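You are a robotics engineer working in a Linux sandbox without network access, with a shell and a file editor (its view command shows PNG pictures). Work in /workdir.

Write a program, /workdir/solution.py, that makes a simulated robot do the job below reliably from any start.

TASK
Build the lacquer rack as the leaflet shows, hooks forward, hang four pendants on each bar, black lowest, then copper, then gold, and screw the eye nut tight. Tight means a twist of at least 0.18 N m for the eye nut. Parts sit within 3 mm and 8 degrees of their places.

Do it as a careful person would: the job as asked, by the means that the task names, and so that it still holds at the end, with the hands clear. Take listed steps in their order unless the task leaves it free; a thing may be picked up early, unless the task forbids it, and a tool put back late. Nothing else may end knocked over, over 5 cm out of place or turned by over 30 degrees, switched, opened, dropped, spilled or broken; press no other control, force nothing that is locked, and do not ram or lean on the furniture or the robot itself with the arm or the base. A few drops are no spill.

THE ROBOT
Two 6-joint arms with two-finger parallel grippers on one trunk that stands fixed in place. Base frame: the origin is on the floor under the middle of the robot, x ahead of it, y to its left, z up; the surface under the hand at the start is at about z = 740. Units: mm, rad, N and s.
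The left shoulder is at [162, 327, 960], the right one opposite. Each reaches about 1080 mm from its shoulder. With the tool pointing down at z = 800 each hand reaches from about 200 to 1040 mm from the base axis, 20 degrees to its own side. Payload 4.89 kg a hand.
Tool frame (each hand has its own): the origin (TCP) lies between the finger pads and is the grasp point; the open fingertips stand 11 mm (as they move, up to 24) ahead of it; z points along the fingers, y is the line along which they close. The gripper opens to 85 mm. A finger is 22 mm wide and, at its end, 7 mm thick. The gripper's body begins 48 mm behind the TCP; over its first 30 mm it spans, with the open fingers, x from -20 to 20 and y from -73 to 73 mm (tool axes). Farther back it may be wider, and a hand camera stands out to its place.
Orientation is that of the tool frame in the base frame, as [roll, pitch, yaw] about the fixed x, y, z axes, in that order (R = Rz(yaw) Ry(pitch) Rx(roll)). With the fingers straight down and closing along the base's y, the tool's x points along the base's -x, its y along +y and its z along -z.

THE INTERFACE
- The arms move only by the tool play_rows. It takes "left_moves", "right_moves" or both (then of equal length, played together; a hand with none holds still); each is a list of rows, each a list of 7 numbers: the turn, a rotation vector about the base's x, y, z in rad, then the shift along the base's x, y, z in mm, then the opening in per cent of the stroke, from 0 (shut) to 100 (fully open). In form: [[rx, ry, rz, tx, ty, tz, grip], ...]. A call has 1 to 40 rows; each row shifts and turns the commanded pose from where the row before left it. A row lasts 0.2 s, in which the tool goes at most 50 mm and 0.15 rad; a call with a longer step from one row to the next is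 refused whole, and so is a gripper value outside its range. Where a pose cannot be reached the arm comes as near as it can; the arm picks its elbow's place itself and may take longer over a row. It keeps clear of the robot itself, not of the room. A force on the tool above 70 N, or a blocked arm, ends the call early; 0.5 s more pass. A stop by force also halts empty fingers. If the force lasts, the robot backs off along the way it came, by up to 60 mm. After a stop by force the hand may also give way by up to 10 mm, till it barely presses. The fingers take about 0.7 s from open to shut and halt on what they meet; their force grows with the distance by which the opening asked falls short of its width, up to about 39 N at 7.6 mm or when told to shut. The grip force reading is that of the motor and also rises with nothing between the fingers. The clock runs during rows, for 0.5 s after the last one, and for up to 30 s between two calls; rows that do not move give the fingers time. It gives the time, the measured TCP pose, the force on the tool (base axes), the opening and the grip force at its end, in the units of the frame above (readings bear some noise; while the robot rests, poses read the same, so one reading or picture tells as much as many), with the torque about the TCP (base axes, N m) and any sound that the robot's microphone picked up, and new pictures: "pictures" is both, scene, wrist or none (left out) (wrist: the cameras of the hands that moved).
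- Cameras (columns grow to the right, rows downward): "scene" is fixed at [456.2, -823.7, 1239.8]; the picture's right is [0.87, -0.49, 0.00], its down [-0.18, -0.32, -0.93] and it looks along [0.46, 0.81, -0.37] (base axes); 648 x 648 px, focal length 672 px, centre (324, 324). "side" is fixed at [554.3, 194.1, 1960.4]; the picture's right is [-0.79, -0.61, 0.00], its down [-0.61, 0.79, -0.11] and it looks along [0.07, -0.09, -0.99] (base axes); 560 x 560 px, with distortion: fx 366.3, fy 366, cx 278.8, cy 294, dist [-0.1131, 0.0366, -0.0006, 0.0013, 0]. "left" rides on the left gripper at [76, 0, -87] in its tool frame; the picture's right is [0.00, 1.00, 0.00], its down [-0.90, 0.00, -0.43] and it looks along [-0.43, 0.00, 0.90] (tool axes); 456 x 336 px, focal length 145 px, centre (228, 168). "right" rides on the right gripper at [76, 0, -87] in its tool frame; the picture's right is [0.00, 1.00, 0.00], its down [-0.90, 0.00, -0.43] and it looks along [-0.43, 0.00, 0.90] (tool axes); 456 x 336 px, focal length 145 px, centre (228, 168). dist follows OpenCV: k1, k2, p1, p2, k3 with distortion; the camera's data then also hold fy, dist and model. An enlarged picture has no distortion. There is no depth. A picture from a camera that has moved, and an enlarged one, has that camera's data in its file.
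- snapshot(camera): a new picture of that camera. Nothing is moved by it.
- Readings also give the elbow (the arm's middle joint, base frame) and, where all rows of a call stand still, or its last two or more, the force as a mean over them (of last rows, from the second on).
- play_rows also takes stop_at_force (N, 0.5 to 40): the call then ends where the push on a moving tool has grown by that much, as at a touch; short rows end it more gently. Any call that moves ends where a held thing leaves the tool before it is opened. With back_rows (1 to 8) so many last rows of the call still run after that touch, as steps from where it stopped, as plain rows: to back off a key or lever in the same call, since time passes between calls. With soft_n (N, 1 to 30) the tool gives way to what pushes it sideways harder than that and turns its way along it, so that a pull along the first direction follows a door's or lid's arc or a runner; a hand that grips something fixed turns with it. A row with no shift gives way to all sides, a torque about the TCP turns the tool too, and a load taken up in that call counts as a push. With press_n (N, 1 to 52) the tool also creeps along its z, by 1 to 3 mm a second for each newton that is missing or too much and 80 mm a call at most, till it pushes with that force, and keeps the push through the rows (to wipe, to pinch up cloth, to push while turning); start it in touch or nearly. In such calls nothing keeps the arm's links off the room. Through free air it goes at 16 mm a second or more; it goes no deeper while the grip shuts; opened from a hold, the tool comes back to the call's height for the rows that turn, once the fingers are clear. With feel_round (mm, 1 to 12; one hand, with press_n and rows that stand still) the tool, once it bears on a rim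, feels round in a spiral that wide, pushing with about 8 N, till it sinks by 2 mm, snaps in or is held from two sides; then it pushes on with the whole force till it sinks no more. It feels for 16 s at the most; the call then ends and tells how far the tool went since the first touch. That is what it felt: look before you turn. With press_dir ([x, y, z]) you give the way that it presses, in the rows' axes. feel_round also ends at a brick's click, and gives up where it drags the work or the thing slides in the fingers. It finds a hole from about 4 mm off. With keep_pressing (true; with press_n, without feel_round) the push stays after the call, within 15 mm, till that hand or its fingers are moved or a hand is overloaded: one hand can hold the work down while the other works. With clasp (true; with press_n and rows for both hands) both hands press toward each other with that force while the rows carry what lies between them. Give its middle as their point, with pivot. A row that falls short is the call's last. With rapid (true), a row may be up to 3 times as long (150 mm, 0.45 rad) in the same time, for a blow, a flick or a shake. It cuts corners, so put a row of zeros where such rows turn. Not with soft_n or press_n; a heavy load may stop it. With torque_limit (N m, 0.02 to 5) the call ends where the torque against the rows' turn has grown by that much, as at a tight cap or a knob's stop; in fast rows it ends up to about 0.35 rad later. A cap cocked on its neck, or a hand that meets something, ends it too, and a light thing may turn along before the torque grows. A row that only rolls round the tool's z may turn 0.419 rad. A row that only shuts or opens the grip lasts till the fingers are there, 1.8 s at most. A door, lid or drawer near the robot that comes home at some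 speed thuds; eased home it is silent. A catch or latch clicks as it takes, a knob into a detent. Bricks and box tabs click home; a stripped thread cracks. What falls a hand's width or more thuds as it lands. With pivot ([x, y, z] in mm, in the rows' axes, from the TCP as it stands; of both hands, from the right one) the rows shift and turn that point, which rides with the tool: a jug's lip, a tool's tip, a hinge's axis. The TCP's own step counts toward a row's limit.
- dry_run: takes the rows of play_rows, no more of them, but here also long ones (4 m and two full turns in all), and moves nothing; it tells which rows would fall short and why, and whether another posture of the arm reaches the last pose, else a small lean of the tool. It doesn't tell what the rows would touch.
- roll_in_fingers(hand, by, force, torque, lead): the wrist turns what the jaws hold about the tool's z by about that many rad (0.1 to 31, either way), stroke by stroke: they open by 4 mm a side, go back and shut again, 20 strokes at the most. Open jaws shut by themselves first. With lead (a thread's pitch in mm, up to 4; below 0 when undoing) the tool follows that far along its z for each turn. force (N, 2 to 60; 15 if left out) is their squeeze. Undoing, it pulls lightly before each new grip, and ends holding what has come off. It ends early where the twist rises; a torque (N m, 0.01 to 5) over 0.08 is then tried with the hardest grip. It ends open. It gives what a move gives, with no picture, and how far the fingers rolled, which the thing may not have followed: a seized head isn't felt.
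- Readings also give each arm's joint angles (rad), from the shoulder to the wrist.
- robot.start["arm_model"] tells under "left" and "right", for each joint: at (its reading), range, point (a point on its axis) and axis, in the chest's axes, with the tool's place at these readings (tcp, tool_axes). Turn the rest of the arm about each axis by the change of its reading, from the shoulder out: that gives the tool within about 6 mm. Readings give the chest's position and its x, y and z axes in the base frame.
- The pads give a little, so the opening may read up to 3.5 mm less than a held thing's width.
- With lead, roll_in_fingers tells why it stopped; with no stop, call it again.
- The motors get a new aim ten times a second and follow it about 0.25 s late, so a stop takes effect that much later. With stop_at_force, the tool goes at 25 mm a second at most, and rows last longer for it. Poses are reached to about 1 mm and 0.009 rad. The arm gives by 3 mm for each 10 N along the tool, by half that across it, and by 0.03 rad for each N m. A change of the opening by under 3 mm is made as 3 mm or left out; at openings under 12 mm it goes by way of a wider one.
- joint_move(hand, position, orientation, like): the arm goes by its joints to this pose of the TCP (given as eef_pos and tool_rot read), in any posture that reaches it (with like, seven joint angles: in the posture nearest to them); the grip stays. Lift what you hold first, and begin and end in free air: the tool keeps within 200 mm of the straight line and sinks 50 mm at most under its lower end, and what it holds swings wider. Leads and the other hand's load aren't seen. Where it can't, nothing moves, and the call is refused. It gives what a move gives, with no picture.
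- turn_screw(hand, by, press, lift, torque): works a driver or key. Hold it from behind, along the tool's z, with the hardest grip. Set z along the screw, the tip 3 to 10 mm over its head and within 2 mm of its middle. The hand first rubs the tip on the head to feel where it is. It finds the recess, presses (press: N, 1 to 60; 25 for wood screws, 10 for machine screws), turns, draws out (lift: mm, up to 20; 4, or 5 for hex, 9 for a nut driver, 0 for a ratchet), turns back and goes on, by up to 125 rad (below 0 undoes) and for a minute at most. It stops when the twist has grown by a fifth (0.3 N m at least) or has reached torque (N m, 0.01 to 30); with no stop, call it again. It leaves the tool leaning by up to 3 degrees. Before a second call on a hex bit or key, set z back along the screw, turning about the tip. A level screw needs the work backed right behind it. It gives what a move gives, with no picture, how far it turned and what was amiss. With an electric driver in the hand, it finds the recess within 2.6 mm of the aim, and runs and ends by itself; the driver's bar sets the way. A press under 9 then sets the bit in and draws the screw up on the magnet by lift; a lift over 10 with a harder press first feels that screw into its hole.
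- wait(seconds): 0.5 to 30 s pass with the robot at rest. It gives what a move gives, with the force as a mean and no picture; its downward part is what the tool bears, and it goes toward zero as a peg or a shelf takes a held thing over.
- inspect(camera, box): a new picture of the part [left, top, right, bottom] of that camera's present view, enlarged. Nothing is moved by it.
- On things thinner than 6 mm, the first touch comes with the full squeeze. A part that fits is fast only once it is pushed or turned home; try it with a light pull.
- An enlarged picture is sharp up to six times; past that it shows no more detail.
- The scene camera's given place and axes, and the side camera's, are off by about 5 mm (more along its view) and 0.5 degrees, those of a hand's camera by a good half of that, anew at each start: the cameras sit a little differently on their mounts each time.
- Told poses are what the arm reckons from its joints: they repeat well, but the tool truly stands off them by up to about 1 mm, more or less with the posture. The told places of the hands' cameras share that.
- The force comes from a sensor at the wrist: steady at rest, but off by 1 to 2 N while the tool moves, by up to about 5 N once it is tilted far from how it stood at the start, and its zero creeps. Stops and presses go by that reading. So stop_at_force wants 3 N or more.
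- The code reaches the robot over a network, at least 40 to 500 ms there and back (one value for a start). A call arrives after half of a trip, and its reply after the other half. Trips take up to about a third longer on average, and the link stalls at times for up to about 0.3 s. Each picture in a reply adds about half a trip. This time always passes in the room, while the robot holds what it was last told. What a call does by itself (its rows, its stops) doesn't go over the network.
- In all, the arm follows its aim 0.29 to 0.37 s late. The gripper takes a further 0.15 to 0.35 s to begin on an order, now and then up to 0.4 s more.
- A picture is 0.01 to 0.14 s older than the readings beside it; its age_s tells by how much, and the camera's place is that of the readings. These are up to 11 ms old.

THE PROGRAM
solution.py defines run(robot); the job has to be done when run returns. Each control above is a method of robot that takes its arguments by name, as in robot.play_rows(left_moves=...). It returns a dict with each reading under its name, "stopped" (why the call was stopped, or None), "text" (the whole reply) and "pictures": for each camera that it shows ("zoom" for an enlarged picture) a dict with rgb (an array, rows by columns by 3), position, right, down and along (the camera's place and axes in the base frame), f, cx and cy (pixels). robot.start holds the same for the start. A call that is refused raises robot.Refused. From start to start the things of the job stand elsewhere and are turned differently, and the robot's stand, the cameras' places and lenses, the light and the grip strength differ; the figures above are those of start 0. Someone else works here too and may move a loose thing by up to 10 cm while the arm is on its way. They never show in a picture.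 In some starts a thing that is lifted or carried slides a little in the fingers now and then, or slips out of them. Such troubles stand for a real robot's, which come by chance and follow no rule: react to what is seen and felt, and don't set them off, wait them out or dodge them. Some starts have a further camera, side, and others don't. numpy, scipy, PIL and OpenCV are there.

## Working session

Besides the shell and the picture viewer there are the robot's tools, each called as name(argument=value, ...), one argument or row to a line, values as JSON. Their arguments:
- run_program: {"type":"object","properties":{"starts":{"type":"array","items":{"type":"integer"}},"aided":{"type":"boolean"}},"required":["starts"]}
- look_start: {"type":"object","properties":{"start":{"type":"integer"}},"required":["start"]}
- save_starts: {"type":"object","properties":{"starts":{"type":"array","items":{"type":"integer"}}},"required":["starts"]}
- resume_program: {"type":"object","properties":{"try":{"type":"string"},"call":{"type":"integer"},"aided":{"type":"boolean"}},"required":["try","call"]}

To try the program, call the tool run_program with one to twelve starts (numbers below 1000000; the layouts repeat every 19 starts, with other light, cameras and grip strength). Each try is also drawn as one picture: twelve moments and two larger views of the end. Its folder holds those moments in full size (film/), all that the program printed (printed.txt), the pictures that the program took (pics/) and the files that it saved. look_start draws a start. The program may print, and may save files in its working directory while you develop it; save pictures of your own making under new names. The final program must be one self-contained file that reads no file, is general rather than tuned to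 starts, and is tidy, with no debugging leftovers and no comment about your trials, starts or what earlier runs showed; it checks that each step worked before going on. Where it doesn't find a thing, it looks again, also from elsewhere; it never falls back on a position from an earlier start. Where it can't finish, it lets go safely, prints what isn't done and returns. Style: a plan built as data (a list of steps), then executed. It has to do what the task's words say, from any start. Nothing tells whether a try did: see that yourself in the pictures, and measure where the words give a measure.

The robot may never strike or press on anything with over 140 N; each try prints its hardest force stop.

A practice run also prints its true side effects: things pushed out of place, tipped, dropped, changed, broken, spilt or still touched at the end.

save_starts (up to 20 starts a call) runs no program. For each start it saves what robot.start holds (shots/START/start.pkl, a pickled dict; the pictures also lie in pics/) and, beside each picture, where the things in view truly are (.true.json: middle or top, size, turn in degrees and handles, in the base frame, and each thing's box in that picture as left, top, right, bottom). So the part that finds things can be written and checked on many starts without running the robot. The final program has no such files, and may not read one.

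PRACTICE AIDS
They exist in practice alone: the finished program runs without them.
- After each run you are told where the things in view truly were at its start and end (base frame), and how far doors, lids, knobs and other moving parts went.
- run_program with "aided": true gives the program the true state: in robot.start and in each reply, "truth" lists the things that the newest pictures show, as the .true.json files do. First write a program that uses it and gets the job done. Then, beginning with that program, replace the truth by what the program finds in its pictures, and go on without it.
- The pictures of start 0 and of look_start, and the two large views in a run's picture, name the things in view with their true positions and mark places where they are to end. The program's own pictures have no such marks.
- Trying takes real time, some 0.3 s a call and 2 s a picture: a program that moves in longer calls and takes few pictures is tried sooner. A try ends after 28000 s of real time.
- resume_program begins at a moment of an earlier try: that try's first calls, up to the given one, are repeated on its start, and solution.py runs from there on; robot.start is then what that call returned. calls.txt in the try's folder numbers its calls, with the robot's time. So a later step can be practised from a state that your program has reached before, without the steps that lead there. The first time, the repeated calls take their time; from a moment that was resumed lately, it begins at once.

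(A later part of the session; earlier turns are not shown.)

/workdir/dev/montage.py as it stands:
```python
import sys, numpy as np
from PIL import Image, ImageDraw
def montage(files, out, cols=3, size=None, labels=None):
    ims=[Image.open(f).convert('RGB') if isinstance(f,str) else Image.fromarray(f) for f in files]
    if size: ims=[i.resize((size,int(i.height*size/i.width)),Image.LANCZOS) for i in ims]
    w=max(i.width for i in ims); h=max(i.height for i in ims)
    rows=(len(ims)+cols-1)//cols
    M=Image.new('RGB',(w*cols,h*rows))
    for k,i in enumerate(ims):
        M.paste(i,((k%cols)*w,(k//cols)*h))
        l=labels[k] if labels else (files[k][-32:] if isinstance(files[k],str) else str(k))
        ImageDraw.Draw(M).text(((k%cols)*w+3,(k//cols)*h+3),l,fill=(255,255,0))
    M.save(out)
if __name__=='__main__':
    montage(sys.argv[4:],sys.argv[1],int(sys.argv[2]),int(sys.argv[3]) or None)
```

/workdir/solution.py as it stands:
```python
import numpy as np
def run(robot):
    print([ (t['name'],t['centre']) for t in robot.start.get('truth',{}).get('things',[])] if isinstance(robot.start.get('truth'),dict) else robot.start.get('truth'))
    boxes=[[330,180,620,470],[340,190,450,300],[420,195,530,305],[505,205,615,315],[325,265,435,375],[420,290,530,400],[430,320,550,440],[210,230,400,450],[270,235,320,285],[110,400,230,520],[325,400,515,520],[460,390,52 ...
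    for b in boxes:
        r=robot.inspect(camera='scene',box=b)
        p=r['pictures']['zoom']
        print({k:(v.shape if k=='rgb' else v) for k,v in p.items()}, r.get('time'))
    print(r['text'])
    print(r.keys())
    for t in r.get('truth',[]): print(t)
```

View /workdir/dev/v/m1.png

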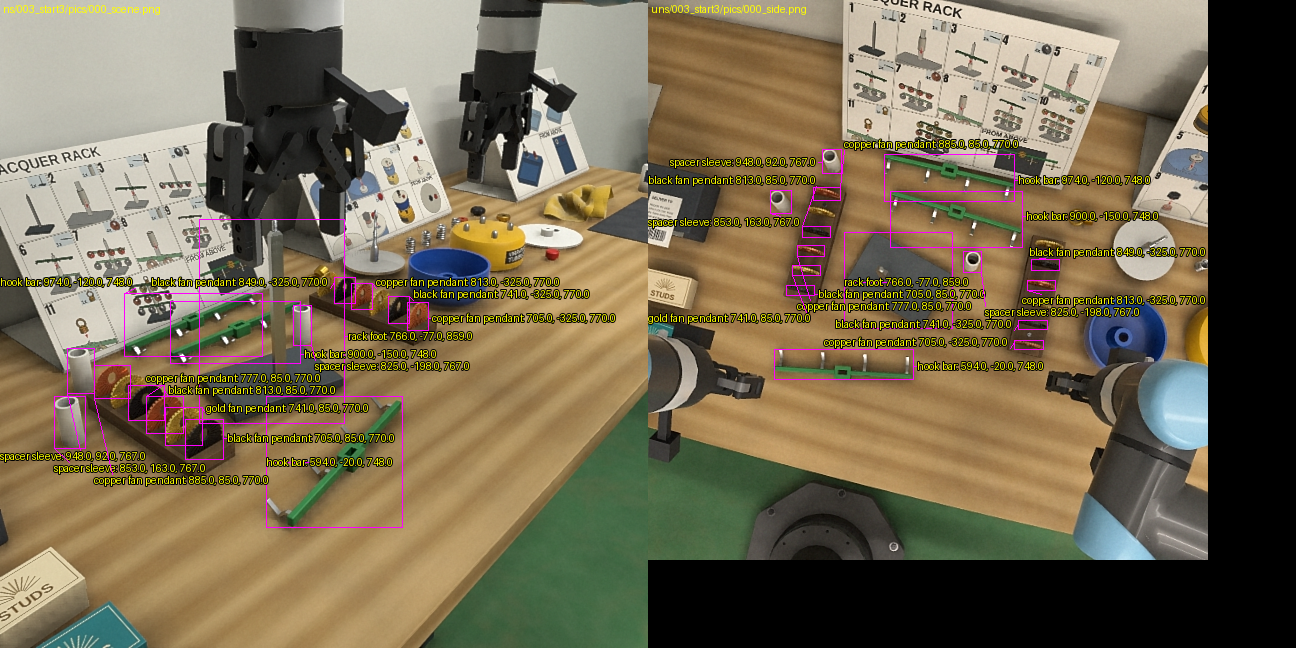

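View /workdir/dev/v/m2.png

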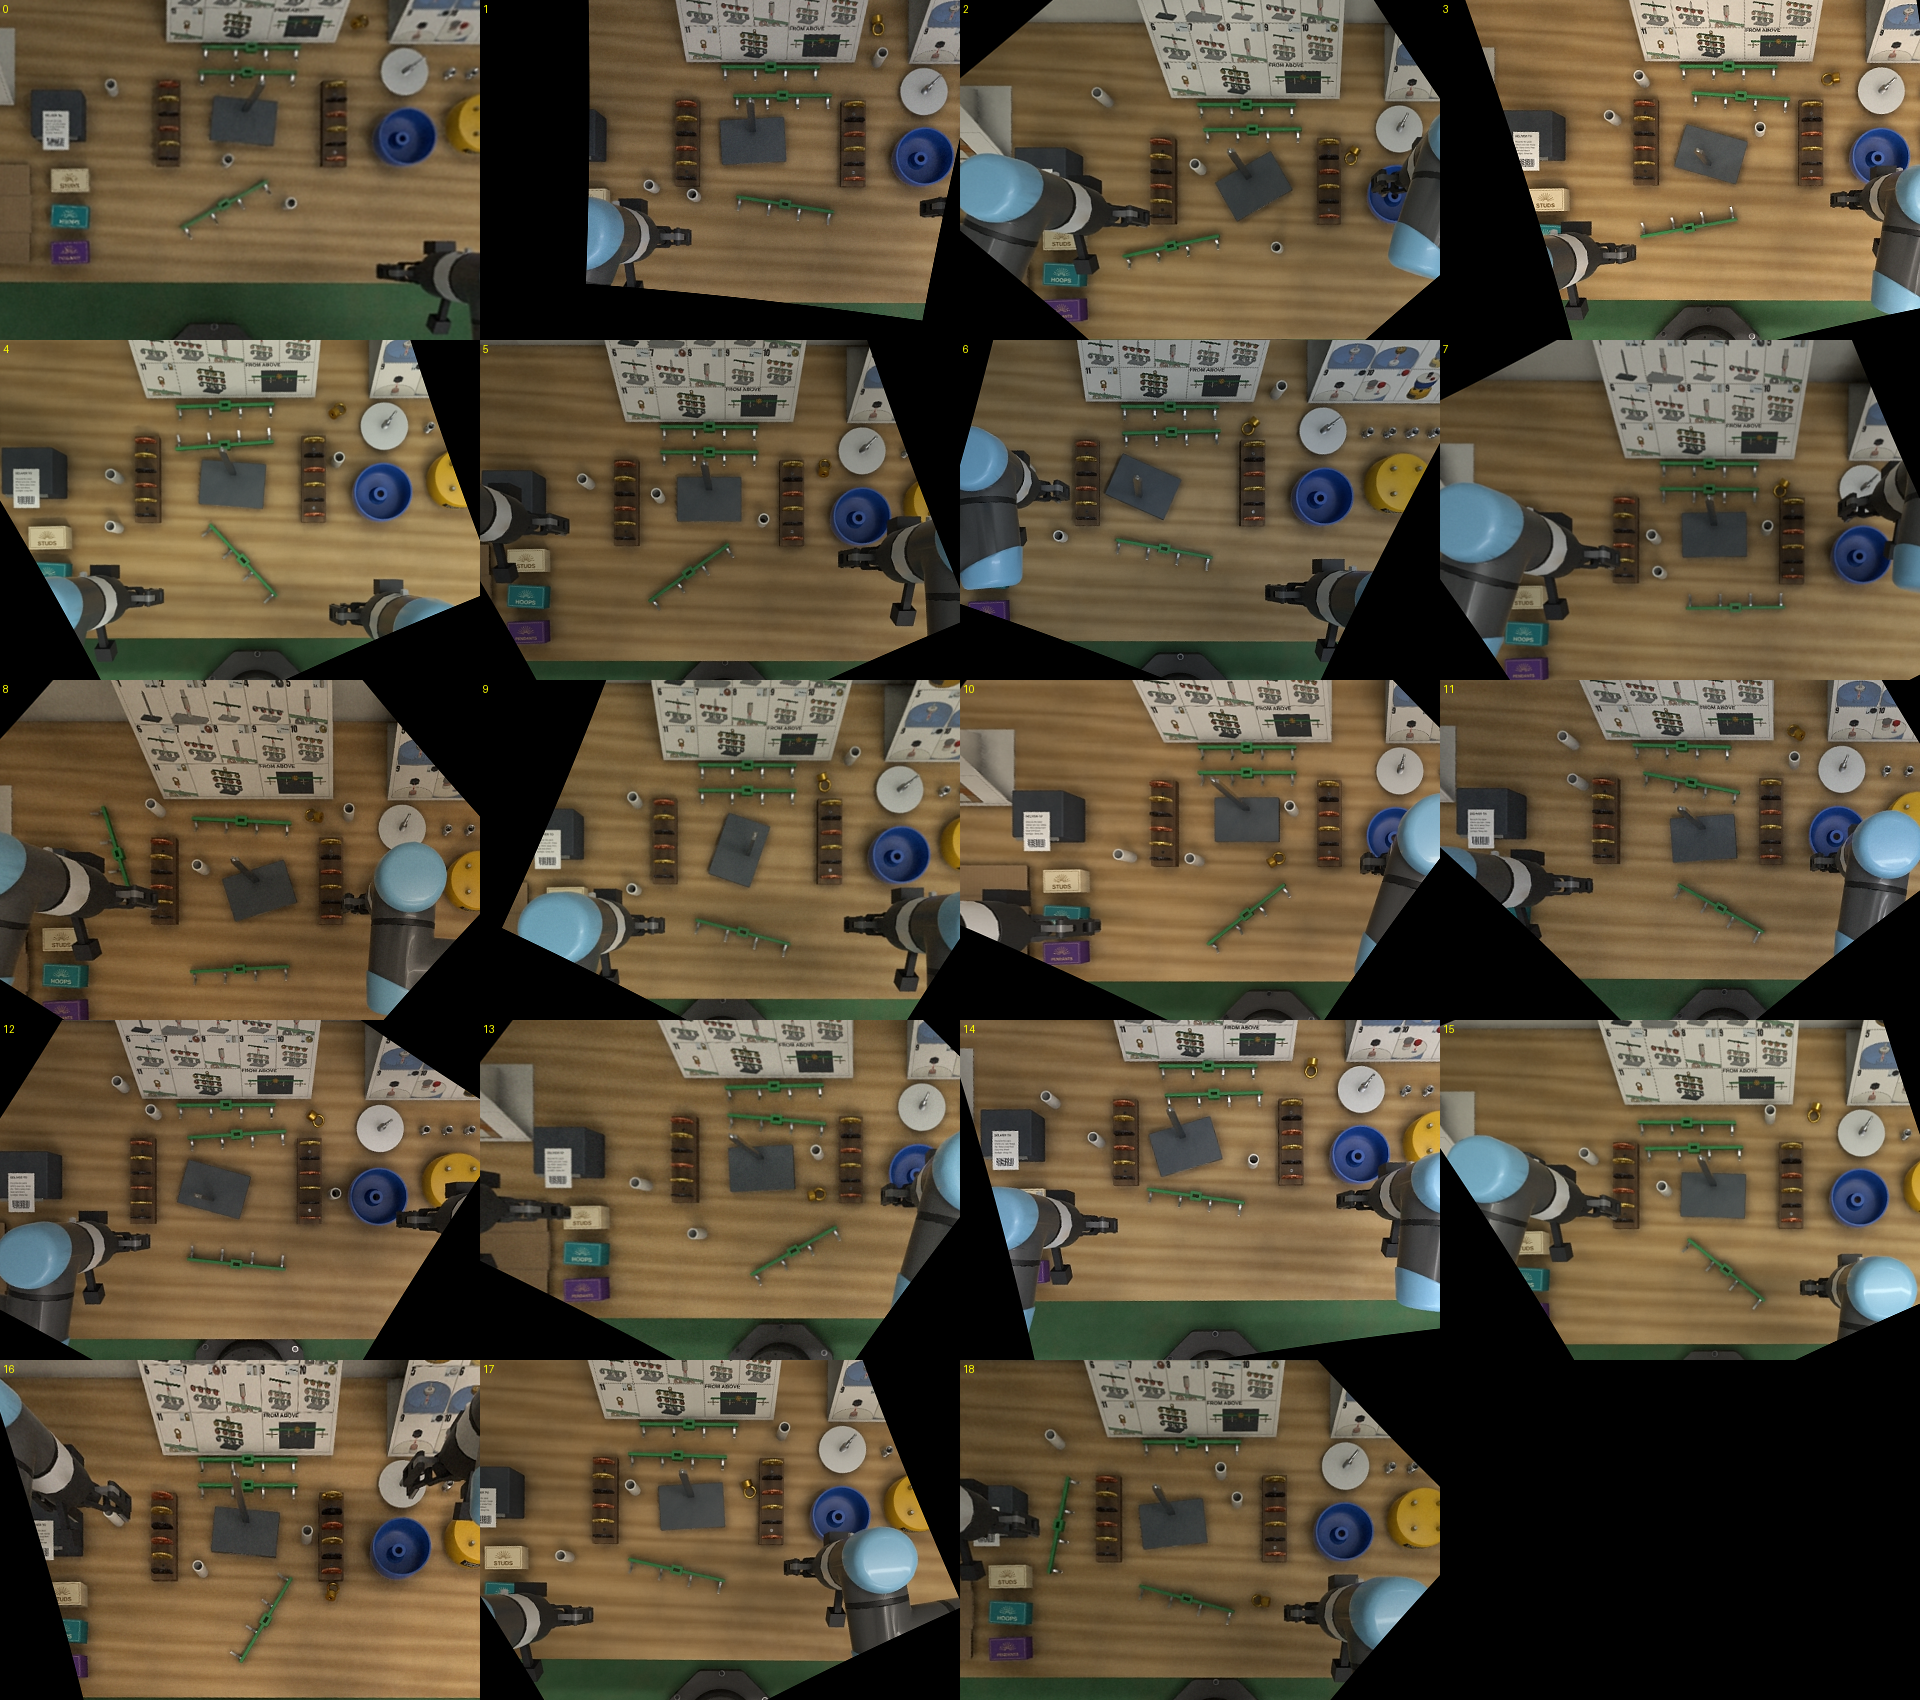

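```bash
cd /workdir
mkdir -p dev/x; cat > dev/x/lib.py <<'E'
import numpy as np, pickle
from scipy.spatial.transform import Rotation as Rot
def rz(a): return Rot.from_rotvec([0,0,a]).as_matrix()
def ry(a): return Rot.from_rotvec([0,a,0]).as_matrix()
def rx(a): return Rot.from_rotvec([a,0,0]).as_matrix()
DOWN=np.diag([-1.,1,-1])
D=np.radians
def tool(yaw=0,tilt=0,spin=0): return rz(D(yaw))@ry(-D(tilt))@DOWN@rz(D(spin))
class X:
    def __init__(s,robot):
        s.r=robot; s.last=dict(robot.start); s.g={h:min(100,s.last[h+'_finger_gap']/.85) for h in('left','right')}; s.log=[]
    def upd(s,r):
        s.last.update({k:v for k,v in r.items() if k!='pictures'}); return r
    def pose(s,h): return np.array(s.last[h+'_eef_pos']),Rot.from_euler('xyz',s.last[h+'_tool_rot']).as_matrix()
    def go(s,h,p=None,R=None,g=None,step=45,rstep=.13,hold=0,**kw):
        p0,R0=s.pose(h)
        p=p0 if p is None else np.array(p,float); R=R0 if R is None else R
        if g is not None: s.g[h]=g
        w=Rot.from_matrix(R@R0.T).as_rotvec()
        n=int(max(1,np.ceil(np.linalg.norm(p-p0)/step),np.ceil(np.linalg.norm(w)/rstep)))
        rows=[[*(w/n),*((p-p0)/n),s.g[h]]]*n+[[0]*6+[s.g[h]]]*hold
        for i in range(0,len(rows),40):
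            r=s.upd(s.r.play_rows(**{h+'_moves':[[float(v) for v in x] for x in rows[i:i+40]]},**kw))
            if r['stopped']: break
        s.show(h,r); return r
    def by(s,h,d,**kw): return s.go(h,s.pose(h)[0]+d,**kw)
    def grip(s,h,g,**kw):
        s.g[h]=g
        r=s.upd(s.r.play_rows(**{h+'_moves':[[0]*6+[g]]},**kw)); s.show(h,r); return r
    def show(s,h,r):
        L=s.last
        print(f"t={L['time']:.1f} {h[0]} p={L[h+'_eef_pos']} rot={L[h+'_tool_rot']} F={L[h+'_contact_force']} T={L[h+'_ft_torque']} gap={L[h+'_finger_gap']} gf={L[h+'_gripper_force']}", r['stopped'] or '', [l for l in r['text'].split('\n') if not l.startswith(('left_','right_','chest','time'))] or '')
    def snap(s,cam,tag=''):
        p=s.r.snapshot(camera=cam)['pictures'][cam]; s.keep(cam,p,tag); return p
    def keep(s,cam,p,tag):
        s.log.append(dict(p,cam=cam,tag=tag,state={k:v for k,v in s.last.items() if k.startswith(('left_','right_'))}))
    def camof(s,cam):
        if cam in('left','right'):
            p,R=s.pose(cam); return dict(position=p+R@[76,0,-87],right=R@[0,1,0],down=R@[-.904,0,-.428],along=R@[-.428,0,.904],f=145.2,cx=228,cy=168),(456,336)
        c=s.r.start['pictures'][cam]; return c,c['rgb'].shape[1::-1]
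    def zoom(s,cam,P,k,tag=''):
        c,(W,H)=s.camof(cam); d=np.array(P,float)-c['position']; z=d@c['along']
        u,v=c['cx']+c['f']*(d@c['right'])/z,c['cy']+c['f']*(d@c['down'])/z
        w,h=W/k,H/k; l=min(max(u-w/2,0),W-w); t=min(max(v-h/2,0),H-h)
        p=s.r.inspect(camera=cam,box=[round(l),round(t),round(l+w),round(t+h)])['pictures']['zoom']; s.keep(cam,p,tag); return p
    def truth(s,name): return [t for t in s.last.get('truth',[]) if name in t['name']]
    def save(s): pickle.dump(s.log,open('log.pkl','wb'))
E
cat > dev/x/e1.py <<'E'
def run(robot):
    x=X(robot)
    try:
        P=np.array([640,420,950.])
        x.go('left',P+[0,0,80]); x.go('left',P,tool(),hold=2)
        x.zoom('scene',P+[0,0,70],2.4,'side')
        x.snap('left','open'); x.zoom('left',P+[0,0,-5],2,'open2'); x.zoom('left',P+[0,42,-5],6,'open6')
        x.go('left',P,tool(-90),hold=2); x.zoom('scene',P+[0,0,70],2.4,'front')
        for g in(60,30,0):
            x.grip('left',g); x.zoom('scene',P+[0,0,30],4,f'front{g}'); x.zoom('left',P+[0,0,-15],2.5,f'g{g}')
        x.grip('left',100)
        x.go('left',[560,300,900],tool(),hold=2); x.snap('scene','arm'); x.snap('side','arm')
        # bar at 587,8 ; pendants at 705,235 ; sleeve 677,313
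        x.go('left',[620,30,850],tool(),hold=2); x.snap('left','bar')
        x.go('left',[640,15,800],tool(),hold=2); x.snap('left','bar'); x.zoom('left',[595,0,750],3,'hub')
        x.go('left',[640,15,900],tool())
        x.go('left',[680,235,900],tool())
        x.go('left',[690,235,830],tool(),hold=2); x.snap('left','stand'); x.zoom('left',[705,235,772],4,'pend')
        x.go('left',[690,235,900],tool())
        x.go('left',[620,235,900],tool(0,30))
        x.go('left',[660,235,810],tool(0,30),hold=2); x.snap('left','stand30'); x.zoom('left',[705,235,772],4,'pend30')
        x.go('left',[620,235,900],tool(0,30))
        x.go('left',[720,313,900],tool())
        x.go('left',[720,313,850],tool(),hold=2); x.zoom('left',[677,313,780],4,'sleeve')
        x.go('left',[720,313,1030],tool())
        x.go('left',[760,26,1030],tool(),hold=2); x.snap('left','post'); x.zoom('left',[804,24,970],5,'post');x.zoom('left',[784,24,754],3,'foot')
        x.go('left',[600,350,1030],tool())
        x.go('right',[880,-240,1000],tool(0,20)); x.go('right',[900,-240,880],tool(0,20),hold=2); x.snap('right','nut'); x.zoom('right',[972,-243,752],5,'nut')
        x.zoom('scene',[972,-243,752],6,'nut'); x.zoom('scene',[587,8,752],4,'bar'); x.zoom('scene',[804,24,970],6,'post')
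        x.go('right',[700,-300,1030],tool(0,0))
    finally: x.save()
E
cat dev/x/lib.py dev/x/e1.py > solution.py
```

```text
(no output)
```

run_program(
  starts=[4],
  aided=true,
)

```text
start 4: the program ran to its end; ended at 60 s after 54 calls; force stops 0; side effects: none; picture: runs/004_start4/film.png
truly, at the start (base frame, mm): rack foot middle [784.0, 26.0, 859.0], turned -95.0 degrees; spacer sleeve middle [800.0, 311.0, 767.0], turned 162.0 degrees; hook bar middle [587.0, 8.0, 748.0], turned -137.0 degrees; black fan pendant middle [705.0, 235.0, 770.0], turned -90.0 degrees; black fan pendant middle [741.0, -175.0, 770.0], turned -90.0 degrees; black fan pendant middle [813.0, 235.0, 770.0], turned -90.0 degrees; black fan pendant middle [849.0, -175.0, 770.0], turned -90.0 degrees; spacer sleeve middle [677.0, 313.0, 767.0], turned -154.0 degrees; hook bar middle [891.0, 46.0, 748.0], turned 94.0 degrees; copper fan pendant middle [705.0, -175.0, 770.0], turned -90.0 degrees; copper fan pendant middle [777.0, 235.0, 770.0], turned -90.0 degrees; copper fan pendant middle [813.0, -175.0, 770.0], turned -90.0 degrees; copper fan pendant middle [885.0, 235.0, 770.0], turned -90.0 degrees; spacer sleeve middle [838.0, -233.0, 767.0], turned -2.0 degrees; hook bar middle [967.0, 43.0, 748.0], turned -89.0 degrees; gold fan pendant middle [741.0, 235.0, 770.0], turned -90.0 degrees
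truly, at the end (base frame, mm): rack foot middle [784.0, 26.0, 859.0], turned -95.0 degrees; spacer sleeve middle [800.0, 311.0, 767.0], turned 162.0 degrees; hook bar middle [587.0, 8.0, 748.0], turned -137.0 degrees; black fan pendant middle [705.0, 235.0, 770.0], turned -90.0 degrees; black fan pendant middle [741.0, -175.0, 770.0], turned -90.0 degrees; black fan pendant middle [813.0, 235.0, 770.0], turned -90.0 degrees; black fan pendant middle [849.0, -175.0, 770.0], turned -90.0 degrees; spacer sleeve middle [677.0, 313.0, 767.0], turned -154.0 degrees; hook bar middle [891.0, 46.0, 748.0], turned 94.0 degrees; copper fan pendant middle [705.0, -175.0, 770.0], turned -90.0 degrees; copper fan pendant middle [777.0, 235.0, 770.0], turned -90.0 degrees; copper fan pendant middle [813.0, -175.0, 770.0], turned -90.0 degrees; copper fan pendant middle [885.0, 235.0, 770.0], turned -90.0 degrees; spacer sleeve middle [838.0, -233.0, 767.0], turned -2.0 degrees; hook bar middle [967.0, 43.0, 748.0], turned -89.0 degrees; gold fan pendant middle [741.0, 235.0, 770.0], turned -90.0 degrees
["left joints allow a turn about the tool's z of: [3.142, -2.967]"]
t=32.1 l p=[689.7, 234.6, 829.5] rot=[-3.138, 0.003, 3.14] F=[-0.3, 0.5, 0.2] T=[-0.07, -0.04, -0.02] gap=85.3 gf=0.0  ["left joints allow a turn about the tool's z of: [3.142, -2.967]"]
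t=33.9 l p=[689.5, 234.7, 900.4] rot=[3.138, -0.002, -3.133] F=[-0.2, 0.4, -0.6] T=[-0.07, -0.04, -0.02] gap=85.3 gf=0.1  ["left joints allow a turn about the tool's z of: [3.142, -2.967]"]
t=35.8 l p=[620.3, 235.7, 899.7] rot=[3.141, 0.527, 3.14] F=[0.8, 0.2, -0.4] T=[0.02, 0.11, -0.07] gap=85.3 gf=0.1  ["left joints allow a turn about the tool's z of: [3.142, -2.967]"]
t=37.6 l p=[660.1, 234.8, 809.3] rot=[3.141, 0.525, 3.138] F=[0.7, 0.3, 0.1] T=[-0.01, 0.08, -0.1] gap=85.3 gf=0.1  ["left joints allow a turn about the tool's z of: [3.142, -2.967]"]
t=39.8 l p=[619.3, 235.4, 900.3] rot=[-3.14, 0.521, 3.14] F=[0.8, 0.2, -0.3] T=[0.02, 0.11, -0.08] gap=85.3 gf=0.2  ["left joints allow a turn about the tool's z of: [3.142, -2.967]"]
t=41.6 l p=[720.8, 313.1, 899.8] rot=[-3.14, -0.005, 3.138] F=[-0.9, -0.4, -0.4] T=[0.06, -0.15, -0.03] gap=85.3 gf=0.1  ["left joints allow a turn about the tool's z of: [2.967, -2.967]"]
t=43.3 l p=[719.6, 313.0, 850.3] rot=[3.142, 0.005, -3.136] F=[-0.1, 0.1, 0.3] T=[-0.03, -0.05, -0.01] gap=85.3 gf=0.1  ["left joints allow a turn about the tool's z of: [2.967, -2.967]"]
t=45.2 l p=[719.8, 312.5, 1029.5] rot=[3.136, -0.002, 3.14] F=[-0.5, 0.2, -0.4] T=[-0.04, -0.07, -0.03] gap=85.3 gf=0.0  ["left joints allow a turn about the tool's z of: [2.967, -2.967]"]
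t=47.9 l p=[759.5, 25.8, 1030.3] rot=[-3.142, -0.002, 3.14] F=[-0.3, 0.2, -0.4] T=[-0.04, -0.05, -0.02] gap=85.3 gf=0.0  ["left joints allow a turn about the tool's z of: [3.316, -2.618]"]
t=51.5 l p=[600.3, 349.9, 1030.5] rot=[-3.138, 0.0, 3.14] F=[-0.3, -0.4, 0.0] T=[0.04, -0.07, -0.03] gap=85.3 gf=0.1  ["left joints allow a turn about the tool's z of: [2.793, -3.142]"]
t=54.1 r p=[880.4, -240.1, 999.9] rot=[3.138, 0.346, 3.14] F=[0.9, 0.6, -0.1] T=[-0.1, 0.1, -0.03] gap=85.3 gf=0.0  ["right joints allow a turn about the tool's z of: [2.967, -2.967]"]
t=56.0 r p=[899.6, -240.1, 880.1] rot=[-3.136, 0.351, -3.141] F=[0.8, 0.5, 0.2] T=[-0.08, 0.12, -0.02] gap=85.3 gf=0.0  ["right joints allow a turn about the tool's z of: [2.967, -2.967]"]
t=59.5 r p=[700.1, -300.0, 1030.2] rot=[3.14, 0.003, 3.14] F=[-0.3, 0.2, -0.3] T=[-0.03, -0.02, 0.02] gap=85.3 gf=0.0  ["right joints allow a turn about the tool's z of: [2.967, -2.967]"]
```

```bash
cd /workdir; ls runs/004_start4; cat > dev/vlog.py <<'E'
import sys,pickle; sys.path.insert(0,'/workdir/dev')
from montage import montage
L=pickle.load(open(sys.argv[1]+'/log.pkl','rb'))
idx=eval('list('+sys.argv[2]+')'); cols=int(sys.argv[3]); size=int(sys.argv[4]) if len(sys.argv)>4 else None
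montage([L[i]['rgb'] for i in idx],'/workdir/dev/v/m1.png',cols,size,[f"{i} {L[i]['cam']} {L[i]['tag']}" for i in idx])
E
python3 -c "
import pickle
for i,l in enumerate(pickle.load(open('runs/004_start4/log.pkl','rb'))): print(i,l['cam'],l['tag'],l['rgb'].shape,l['f'],l['cx'],l['cy'],l['state']['left_finger_gap'])"
python3 dev/vlog.py runs/004_start4 "[0,4,5,7,9,11]" 3
```

```text
calls.txt
film
film.png
log.pkl
pics
printed.txt
solution.py
0 scene side (648, 648, 3) 1890.0 115.2 496.8 85.3
1 left open (336, 456, 3) 145.2 228.0 168.0 85.3
2 left open2 (336, 456, 3) 290.3 228.0 96.0 85.3
3 left open6 (336, 456, 3) 871.0 -90.0 -48.0 85.3
4 scene front (648, 648, 3) 1890.0 115.2 496.8 85.3
5 scene front60 (648, 648, 3) 3150.0 -16.0 344.0 51.3
6 left g60 (336, 456, 3) 361.7 229.2 95.7 51.3
7 scene front30 (648, 648, 3) 3150.0 -16.0 344.0 25.2
8 left g30 (336, 456, 3) 361.7 229.2 95.7 25.2
9 scene front0 (648, 648, 3) 3150.0 -16.0 344.0 0.0
10 left g0 (336, 456, 3) 361.7 229.2 95.7 0.0
11 scene arm (648, 648, 3) 787.5 324.0 324.0 85.3
12 side arm (560, 560, 3) 574.3 278.8 294.0 85.3
13 left bar (336, 456, 3) 145.2 228.0 168.0 85.3
14 left bar (336, 456, 3) 145.2 228.0 168.0 85.3
15 left hub (336, 456, 3) 435.5 279.0 267.0 85.3
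16 left stand (336, 456, 3) 145.2 228.0 168.0 85.3
17 left pend (336, 456, 3) 580.7 224.0 96.0 85.3
18 left stand30 (336, 456, 3) 145.2 228.0 168.0 85.3
19 left pend30 (336, 456, 3) 580.7 228.0 76.0 85.3
20 left sleeve (336, 456, 3) 580.7 228.0 308.0 85.3
21 left post (336, 456, 3) 145.2 228.0 168.0 85.3
22 left post (336, 456, 3) 727.4 235.5 -14.9 85.3
23 left foot (336, 456, 3) 435.5 231.0 243.0 85.3
24 right nut (336, 456, 3) 145.2 228.0 168.0 85.3
25 right nut (336, 456, 3) 727.4 235.5 195.6 85.3
26 scene nut (648, 648, 3) 4725.0 918.0 180.0 85.3
27 scene bar (648, 648, 3) 3150.0 -296.0 -80.0 85.3
28 scene post (648, 648, 3) 4725.0 522.0 858.0 85.3
```

View /workdir/dev/v/m1.png

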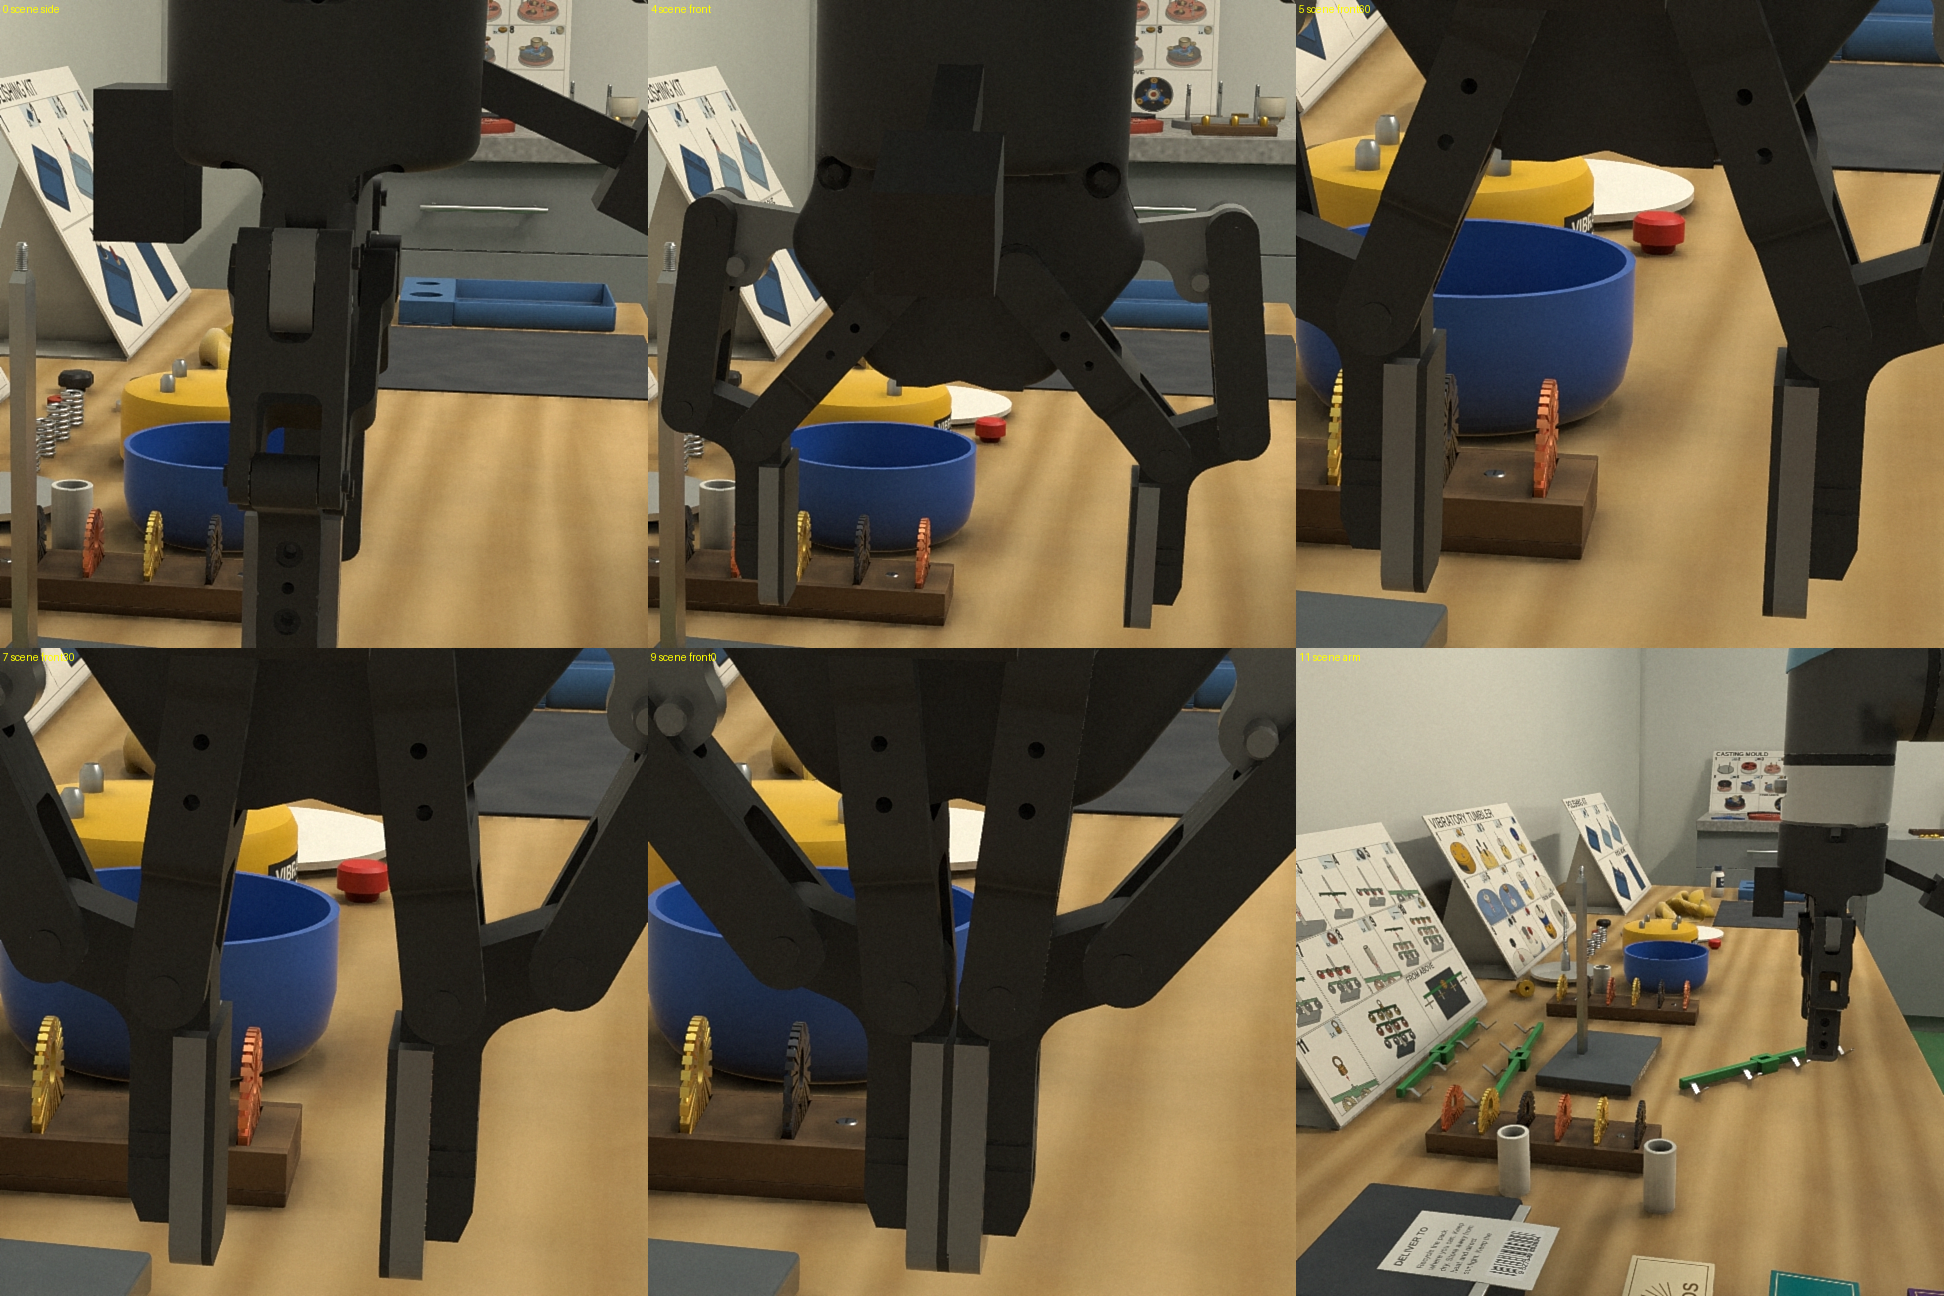

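```bash
cd /workdir; python3 dev/vlog.py runs/004_start4 "[1,2,3,6,8,10,13,14,15,16,17,18,19,20,21,22,23,24,25,26]" 4 456
```

```text
(no output)
```

View /workdir/dev/v/m1.png

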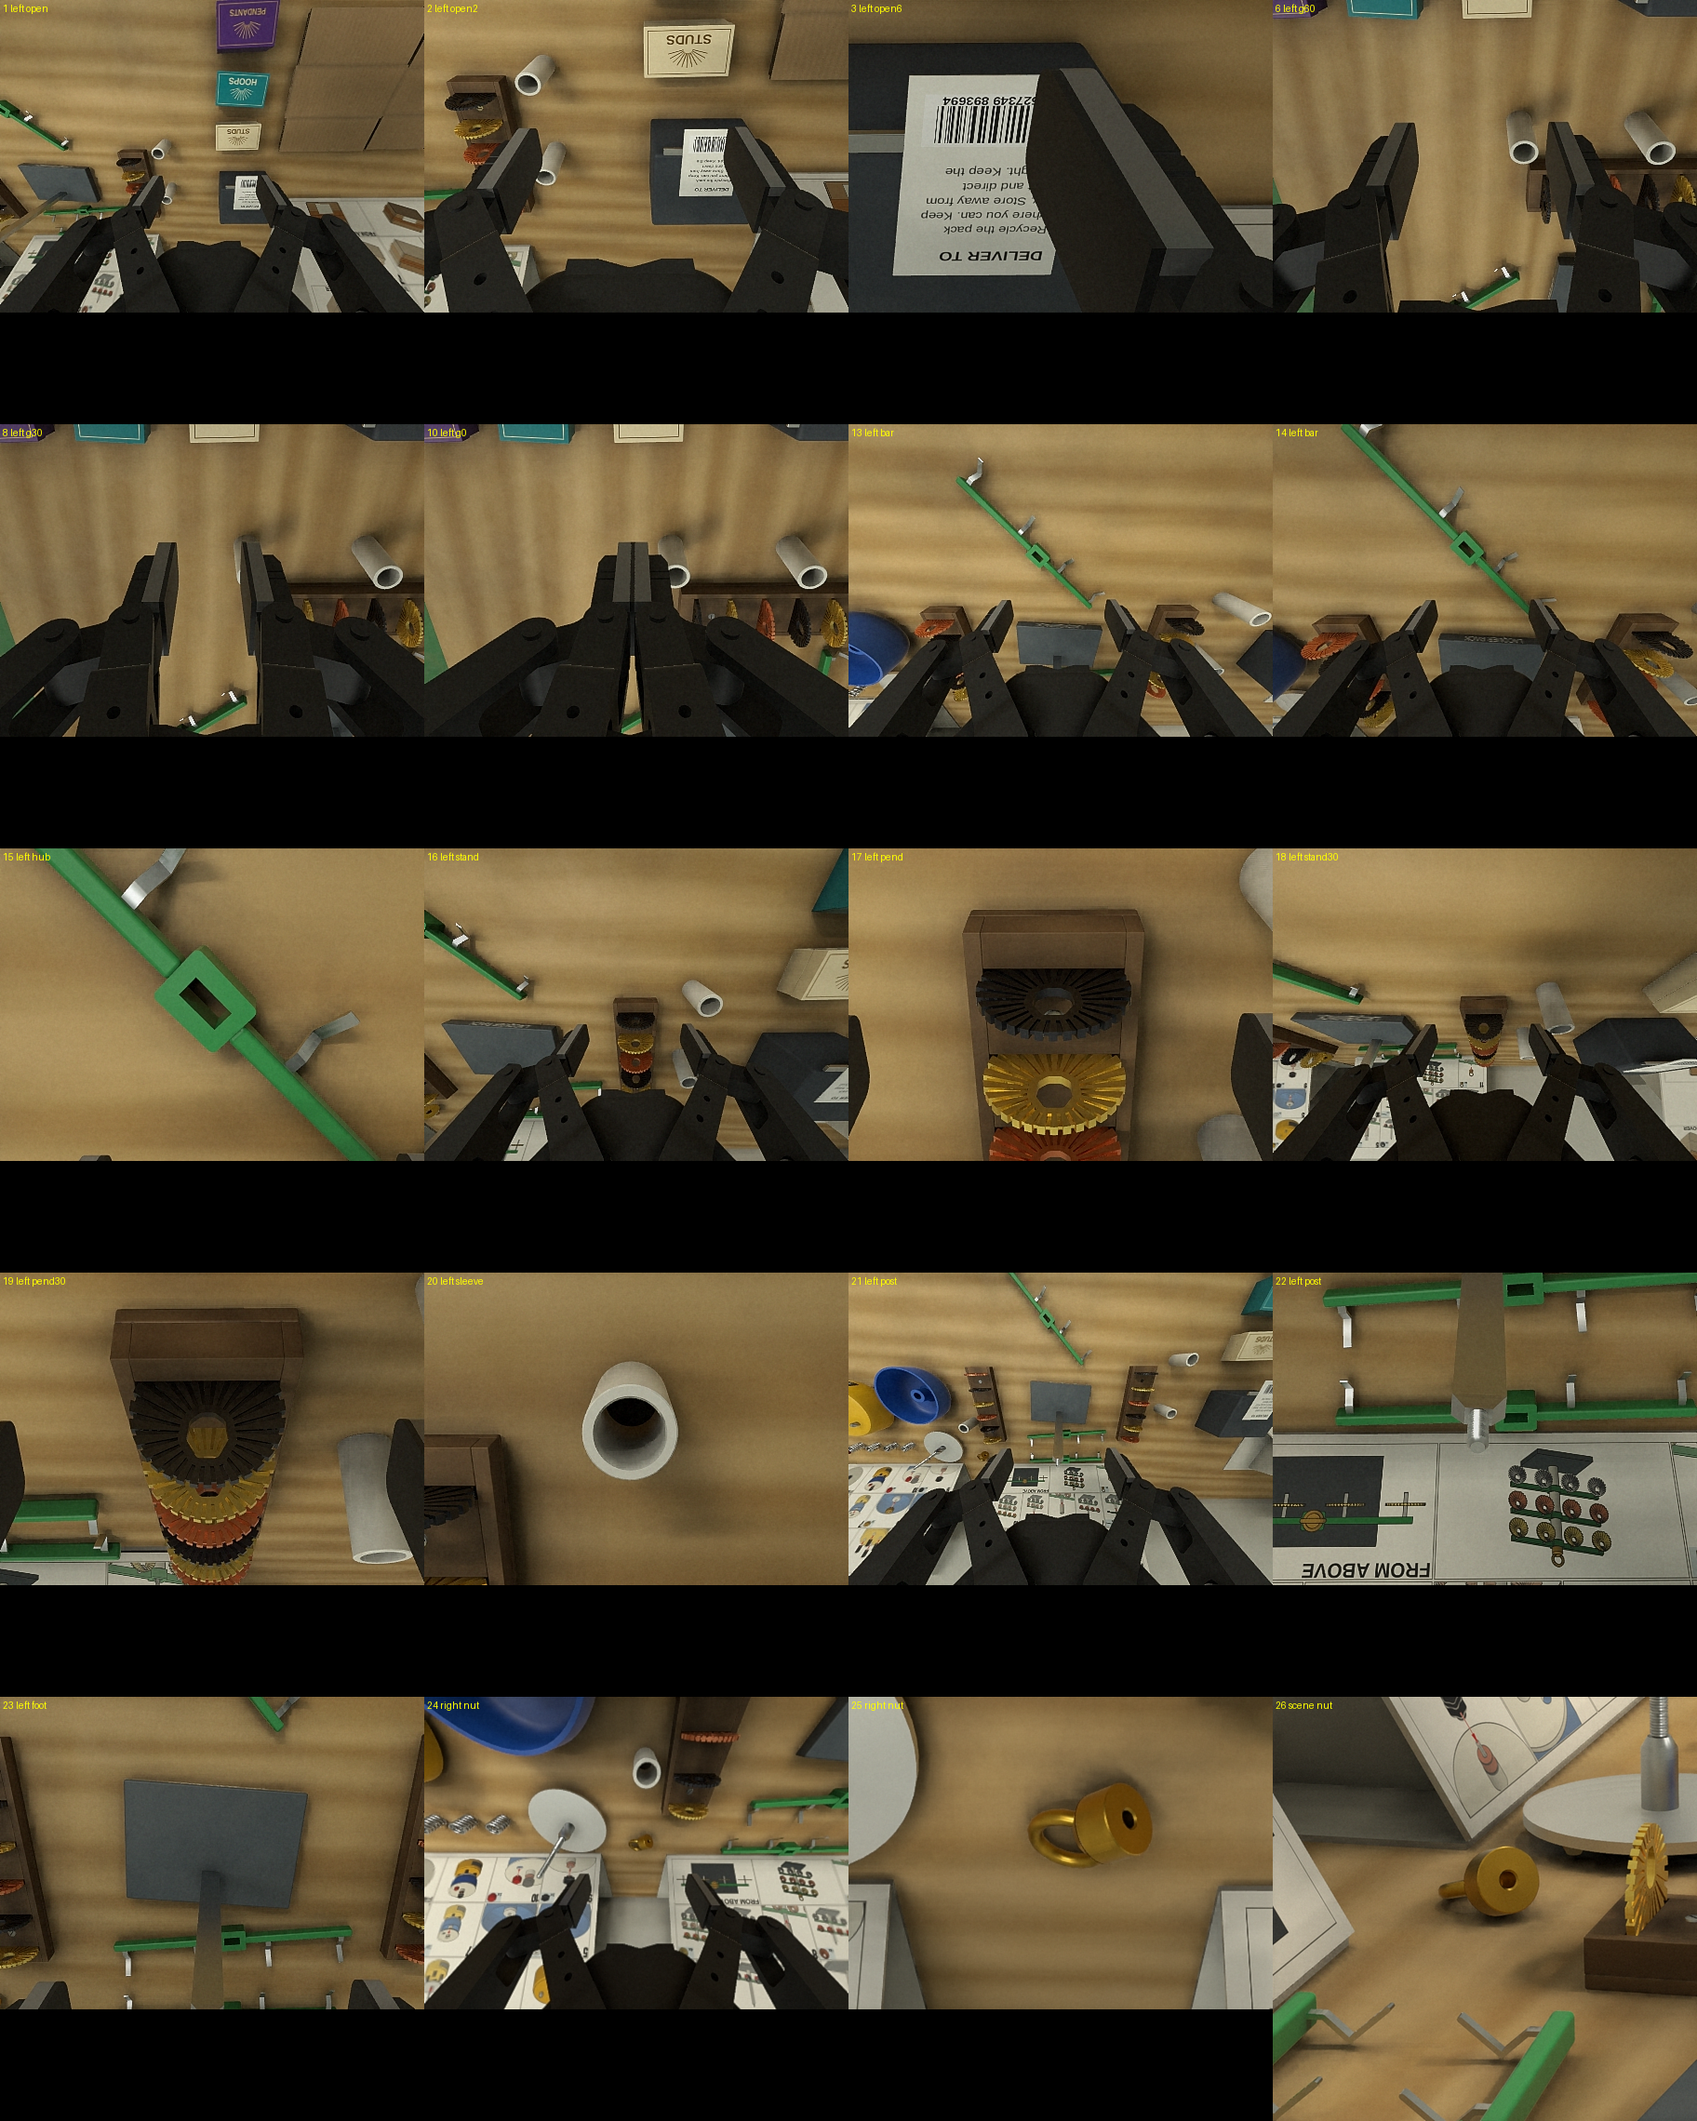

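```bash
cd /workdir; cat > dev/rect.py <<'E'
import numpy as np,cv2,pickle,sys
sys.path.insert(0,'/workdir/dev')
from montage import montage
from scipy.spatial.transform import Rotation as Rot
def proj(p,P):
    c=(np.asarray(P,float)-p['position'])@np.array([p['right'],p['down'],p['along']]).T
    return c[...,:2]/c[...,2:]*p['f']+[p['cx'],p['cy']]
def rect(p,o,u,v,ur,vr,s,grid=10,gain=1.0):
    U,V=np.meshgrid(np.arange(ur[0],ur[1],1/s),np.arange(vr[1],vr[0],-1/s))
    uv=proj(p,np.array(o)+U[...,None]*np.array(u)+V[...,None]*np.array(v))-.5
    im=cv2.remap(p['rgb'],uv[...,0].astype('f4'),uv[...,1].astype('f4'),cv2.INTER_CUBIC)
    im=(255*(im/255.)**(1/gain)).astype('u1')
    ov=im.copy()
    for a in np.arange(np.ceil(ur[0]/grid)*grid,ur[1],grid):
        x=int(round((a-ur[0])*s)); cv2.line(ov,(x,0),(x,9999),(0,255,255),1); cv2.putText(im,f'{a:g}',(x+2,im.shape[0]-4),0,.38,(255,255,255),1); cv2.putText(ov,f'{a:g}',(x+2,im.shape[0]-4),0,.38,(255,255,255),1)
    for a in np.arange(np.ceil(vr[0]/grid)*grid,vr[1],grid):
        y=int(round((vr[1]-a)*s)); cv2.line(ov,(0,y),(9999,y),(0,255,255),1); cv2.putText(im,f'{a:g}',(2,y-2),0,.38,(255,255,255),1); cv2.putText(ov,f'{a:g}',(2,y-2),0,.38,(255,255,255),1)
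    return cv2.addWeighted(im,.7,ov,.3,0)
def tcp(l,h): return np.array(l['state'][h+'_eef_pos']),Rot.from_euler('xyz',l['state'][h+'_tool_rot']).as_matrix()
def load(run): return pickle.load(open(f'/workdir/runs/{run}/log.pkl','rb'))
E
python3 - <<'E'
import sys; sys.path.insert(0,'dev')
from rect import *
L=load('004_start4'); o=[]
p,R=tcp(L[11],'left'); o.append(rect(L[11],p,R[:,0],-R[:,2],(-80,120),(-30,210),2.6,20,1.8))
p,R=tcp(L[0],'left'); o.append(rect(L[0],p,R[:,0],-R[:,2],(-80,120),(-30,210),2.6,10,1.8))
p,R=tcp(L[4],'left'); o.append(rect(L[4],p,R[:,1],-R[:,2],(-100,100),(-30,210),2.6,10,1.8))
a=np.radians(-137); u=np.array([np.cos(a),np.sin(a),0]); v=np.array([-np.sin(a),np.cos(a),0])
o.append(rect(L[15],[587,8,756],u,v,(-50,50),(-40,40),6.4,5))
o.append(rect(L[19],[703.5,235,740],[0,1,0],[0,0,1],(-35,35),(0,60),9,5,1.6))
o.append(rect(L[20],[677,313,794],[0,1,0],[1,0,0],(-20,20),(-20,20),12,5))
montage(o,'dev/v/m1.png',3)
E
```

```text
(no output)
```

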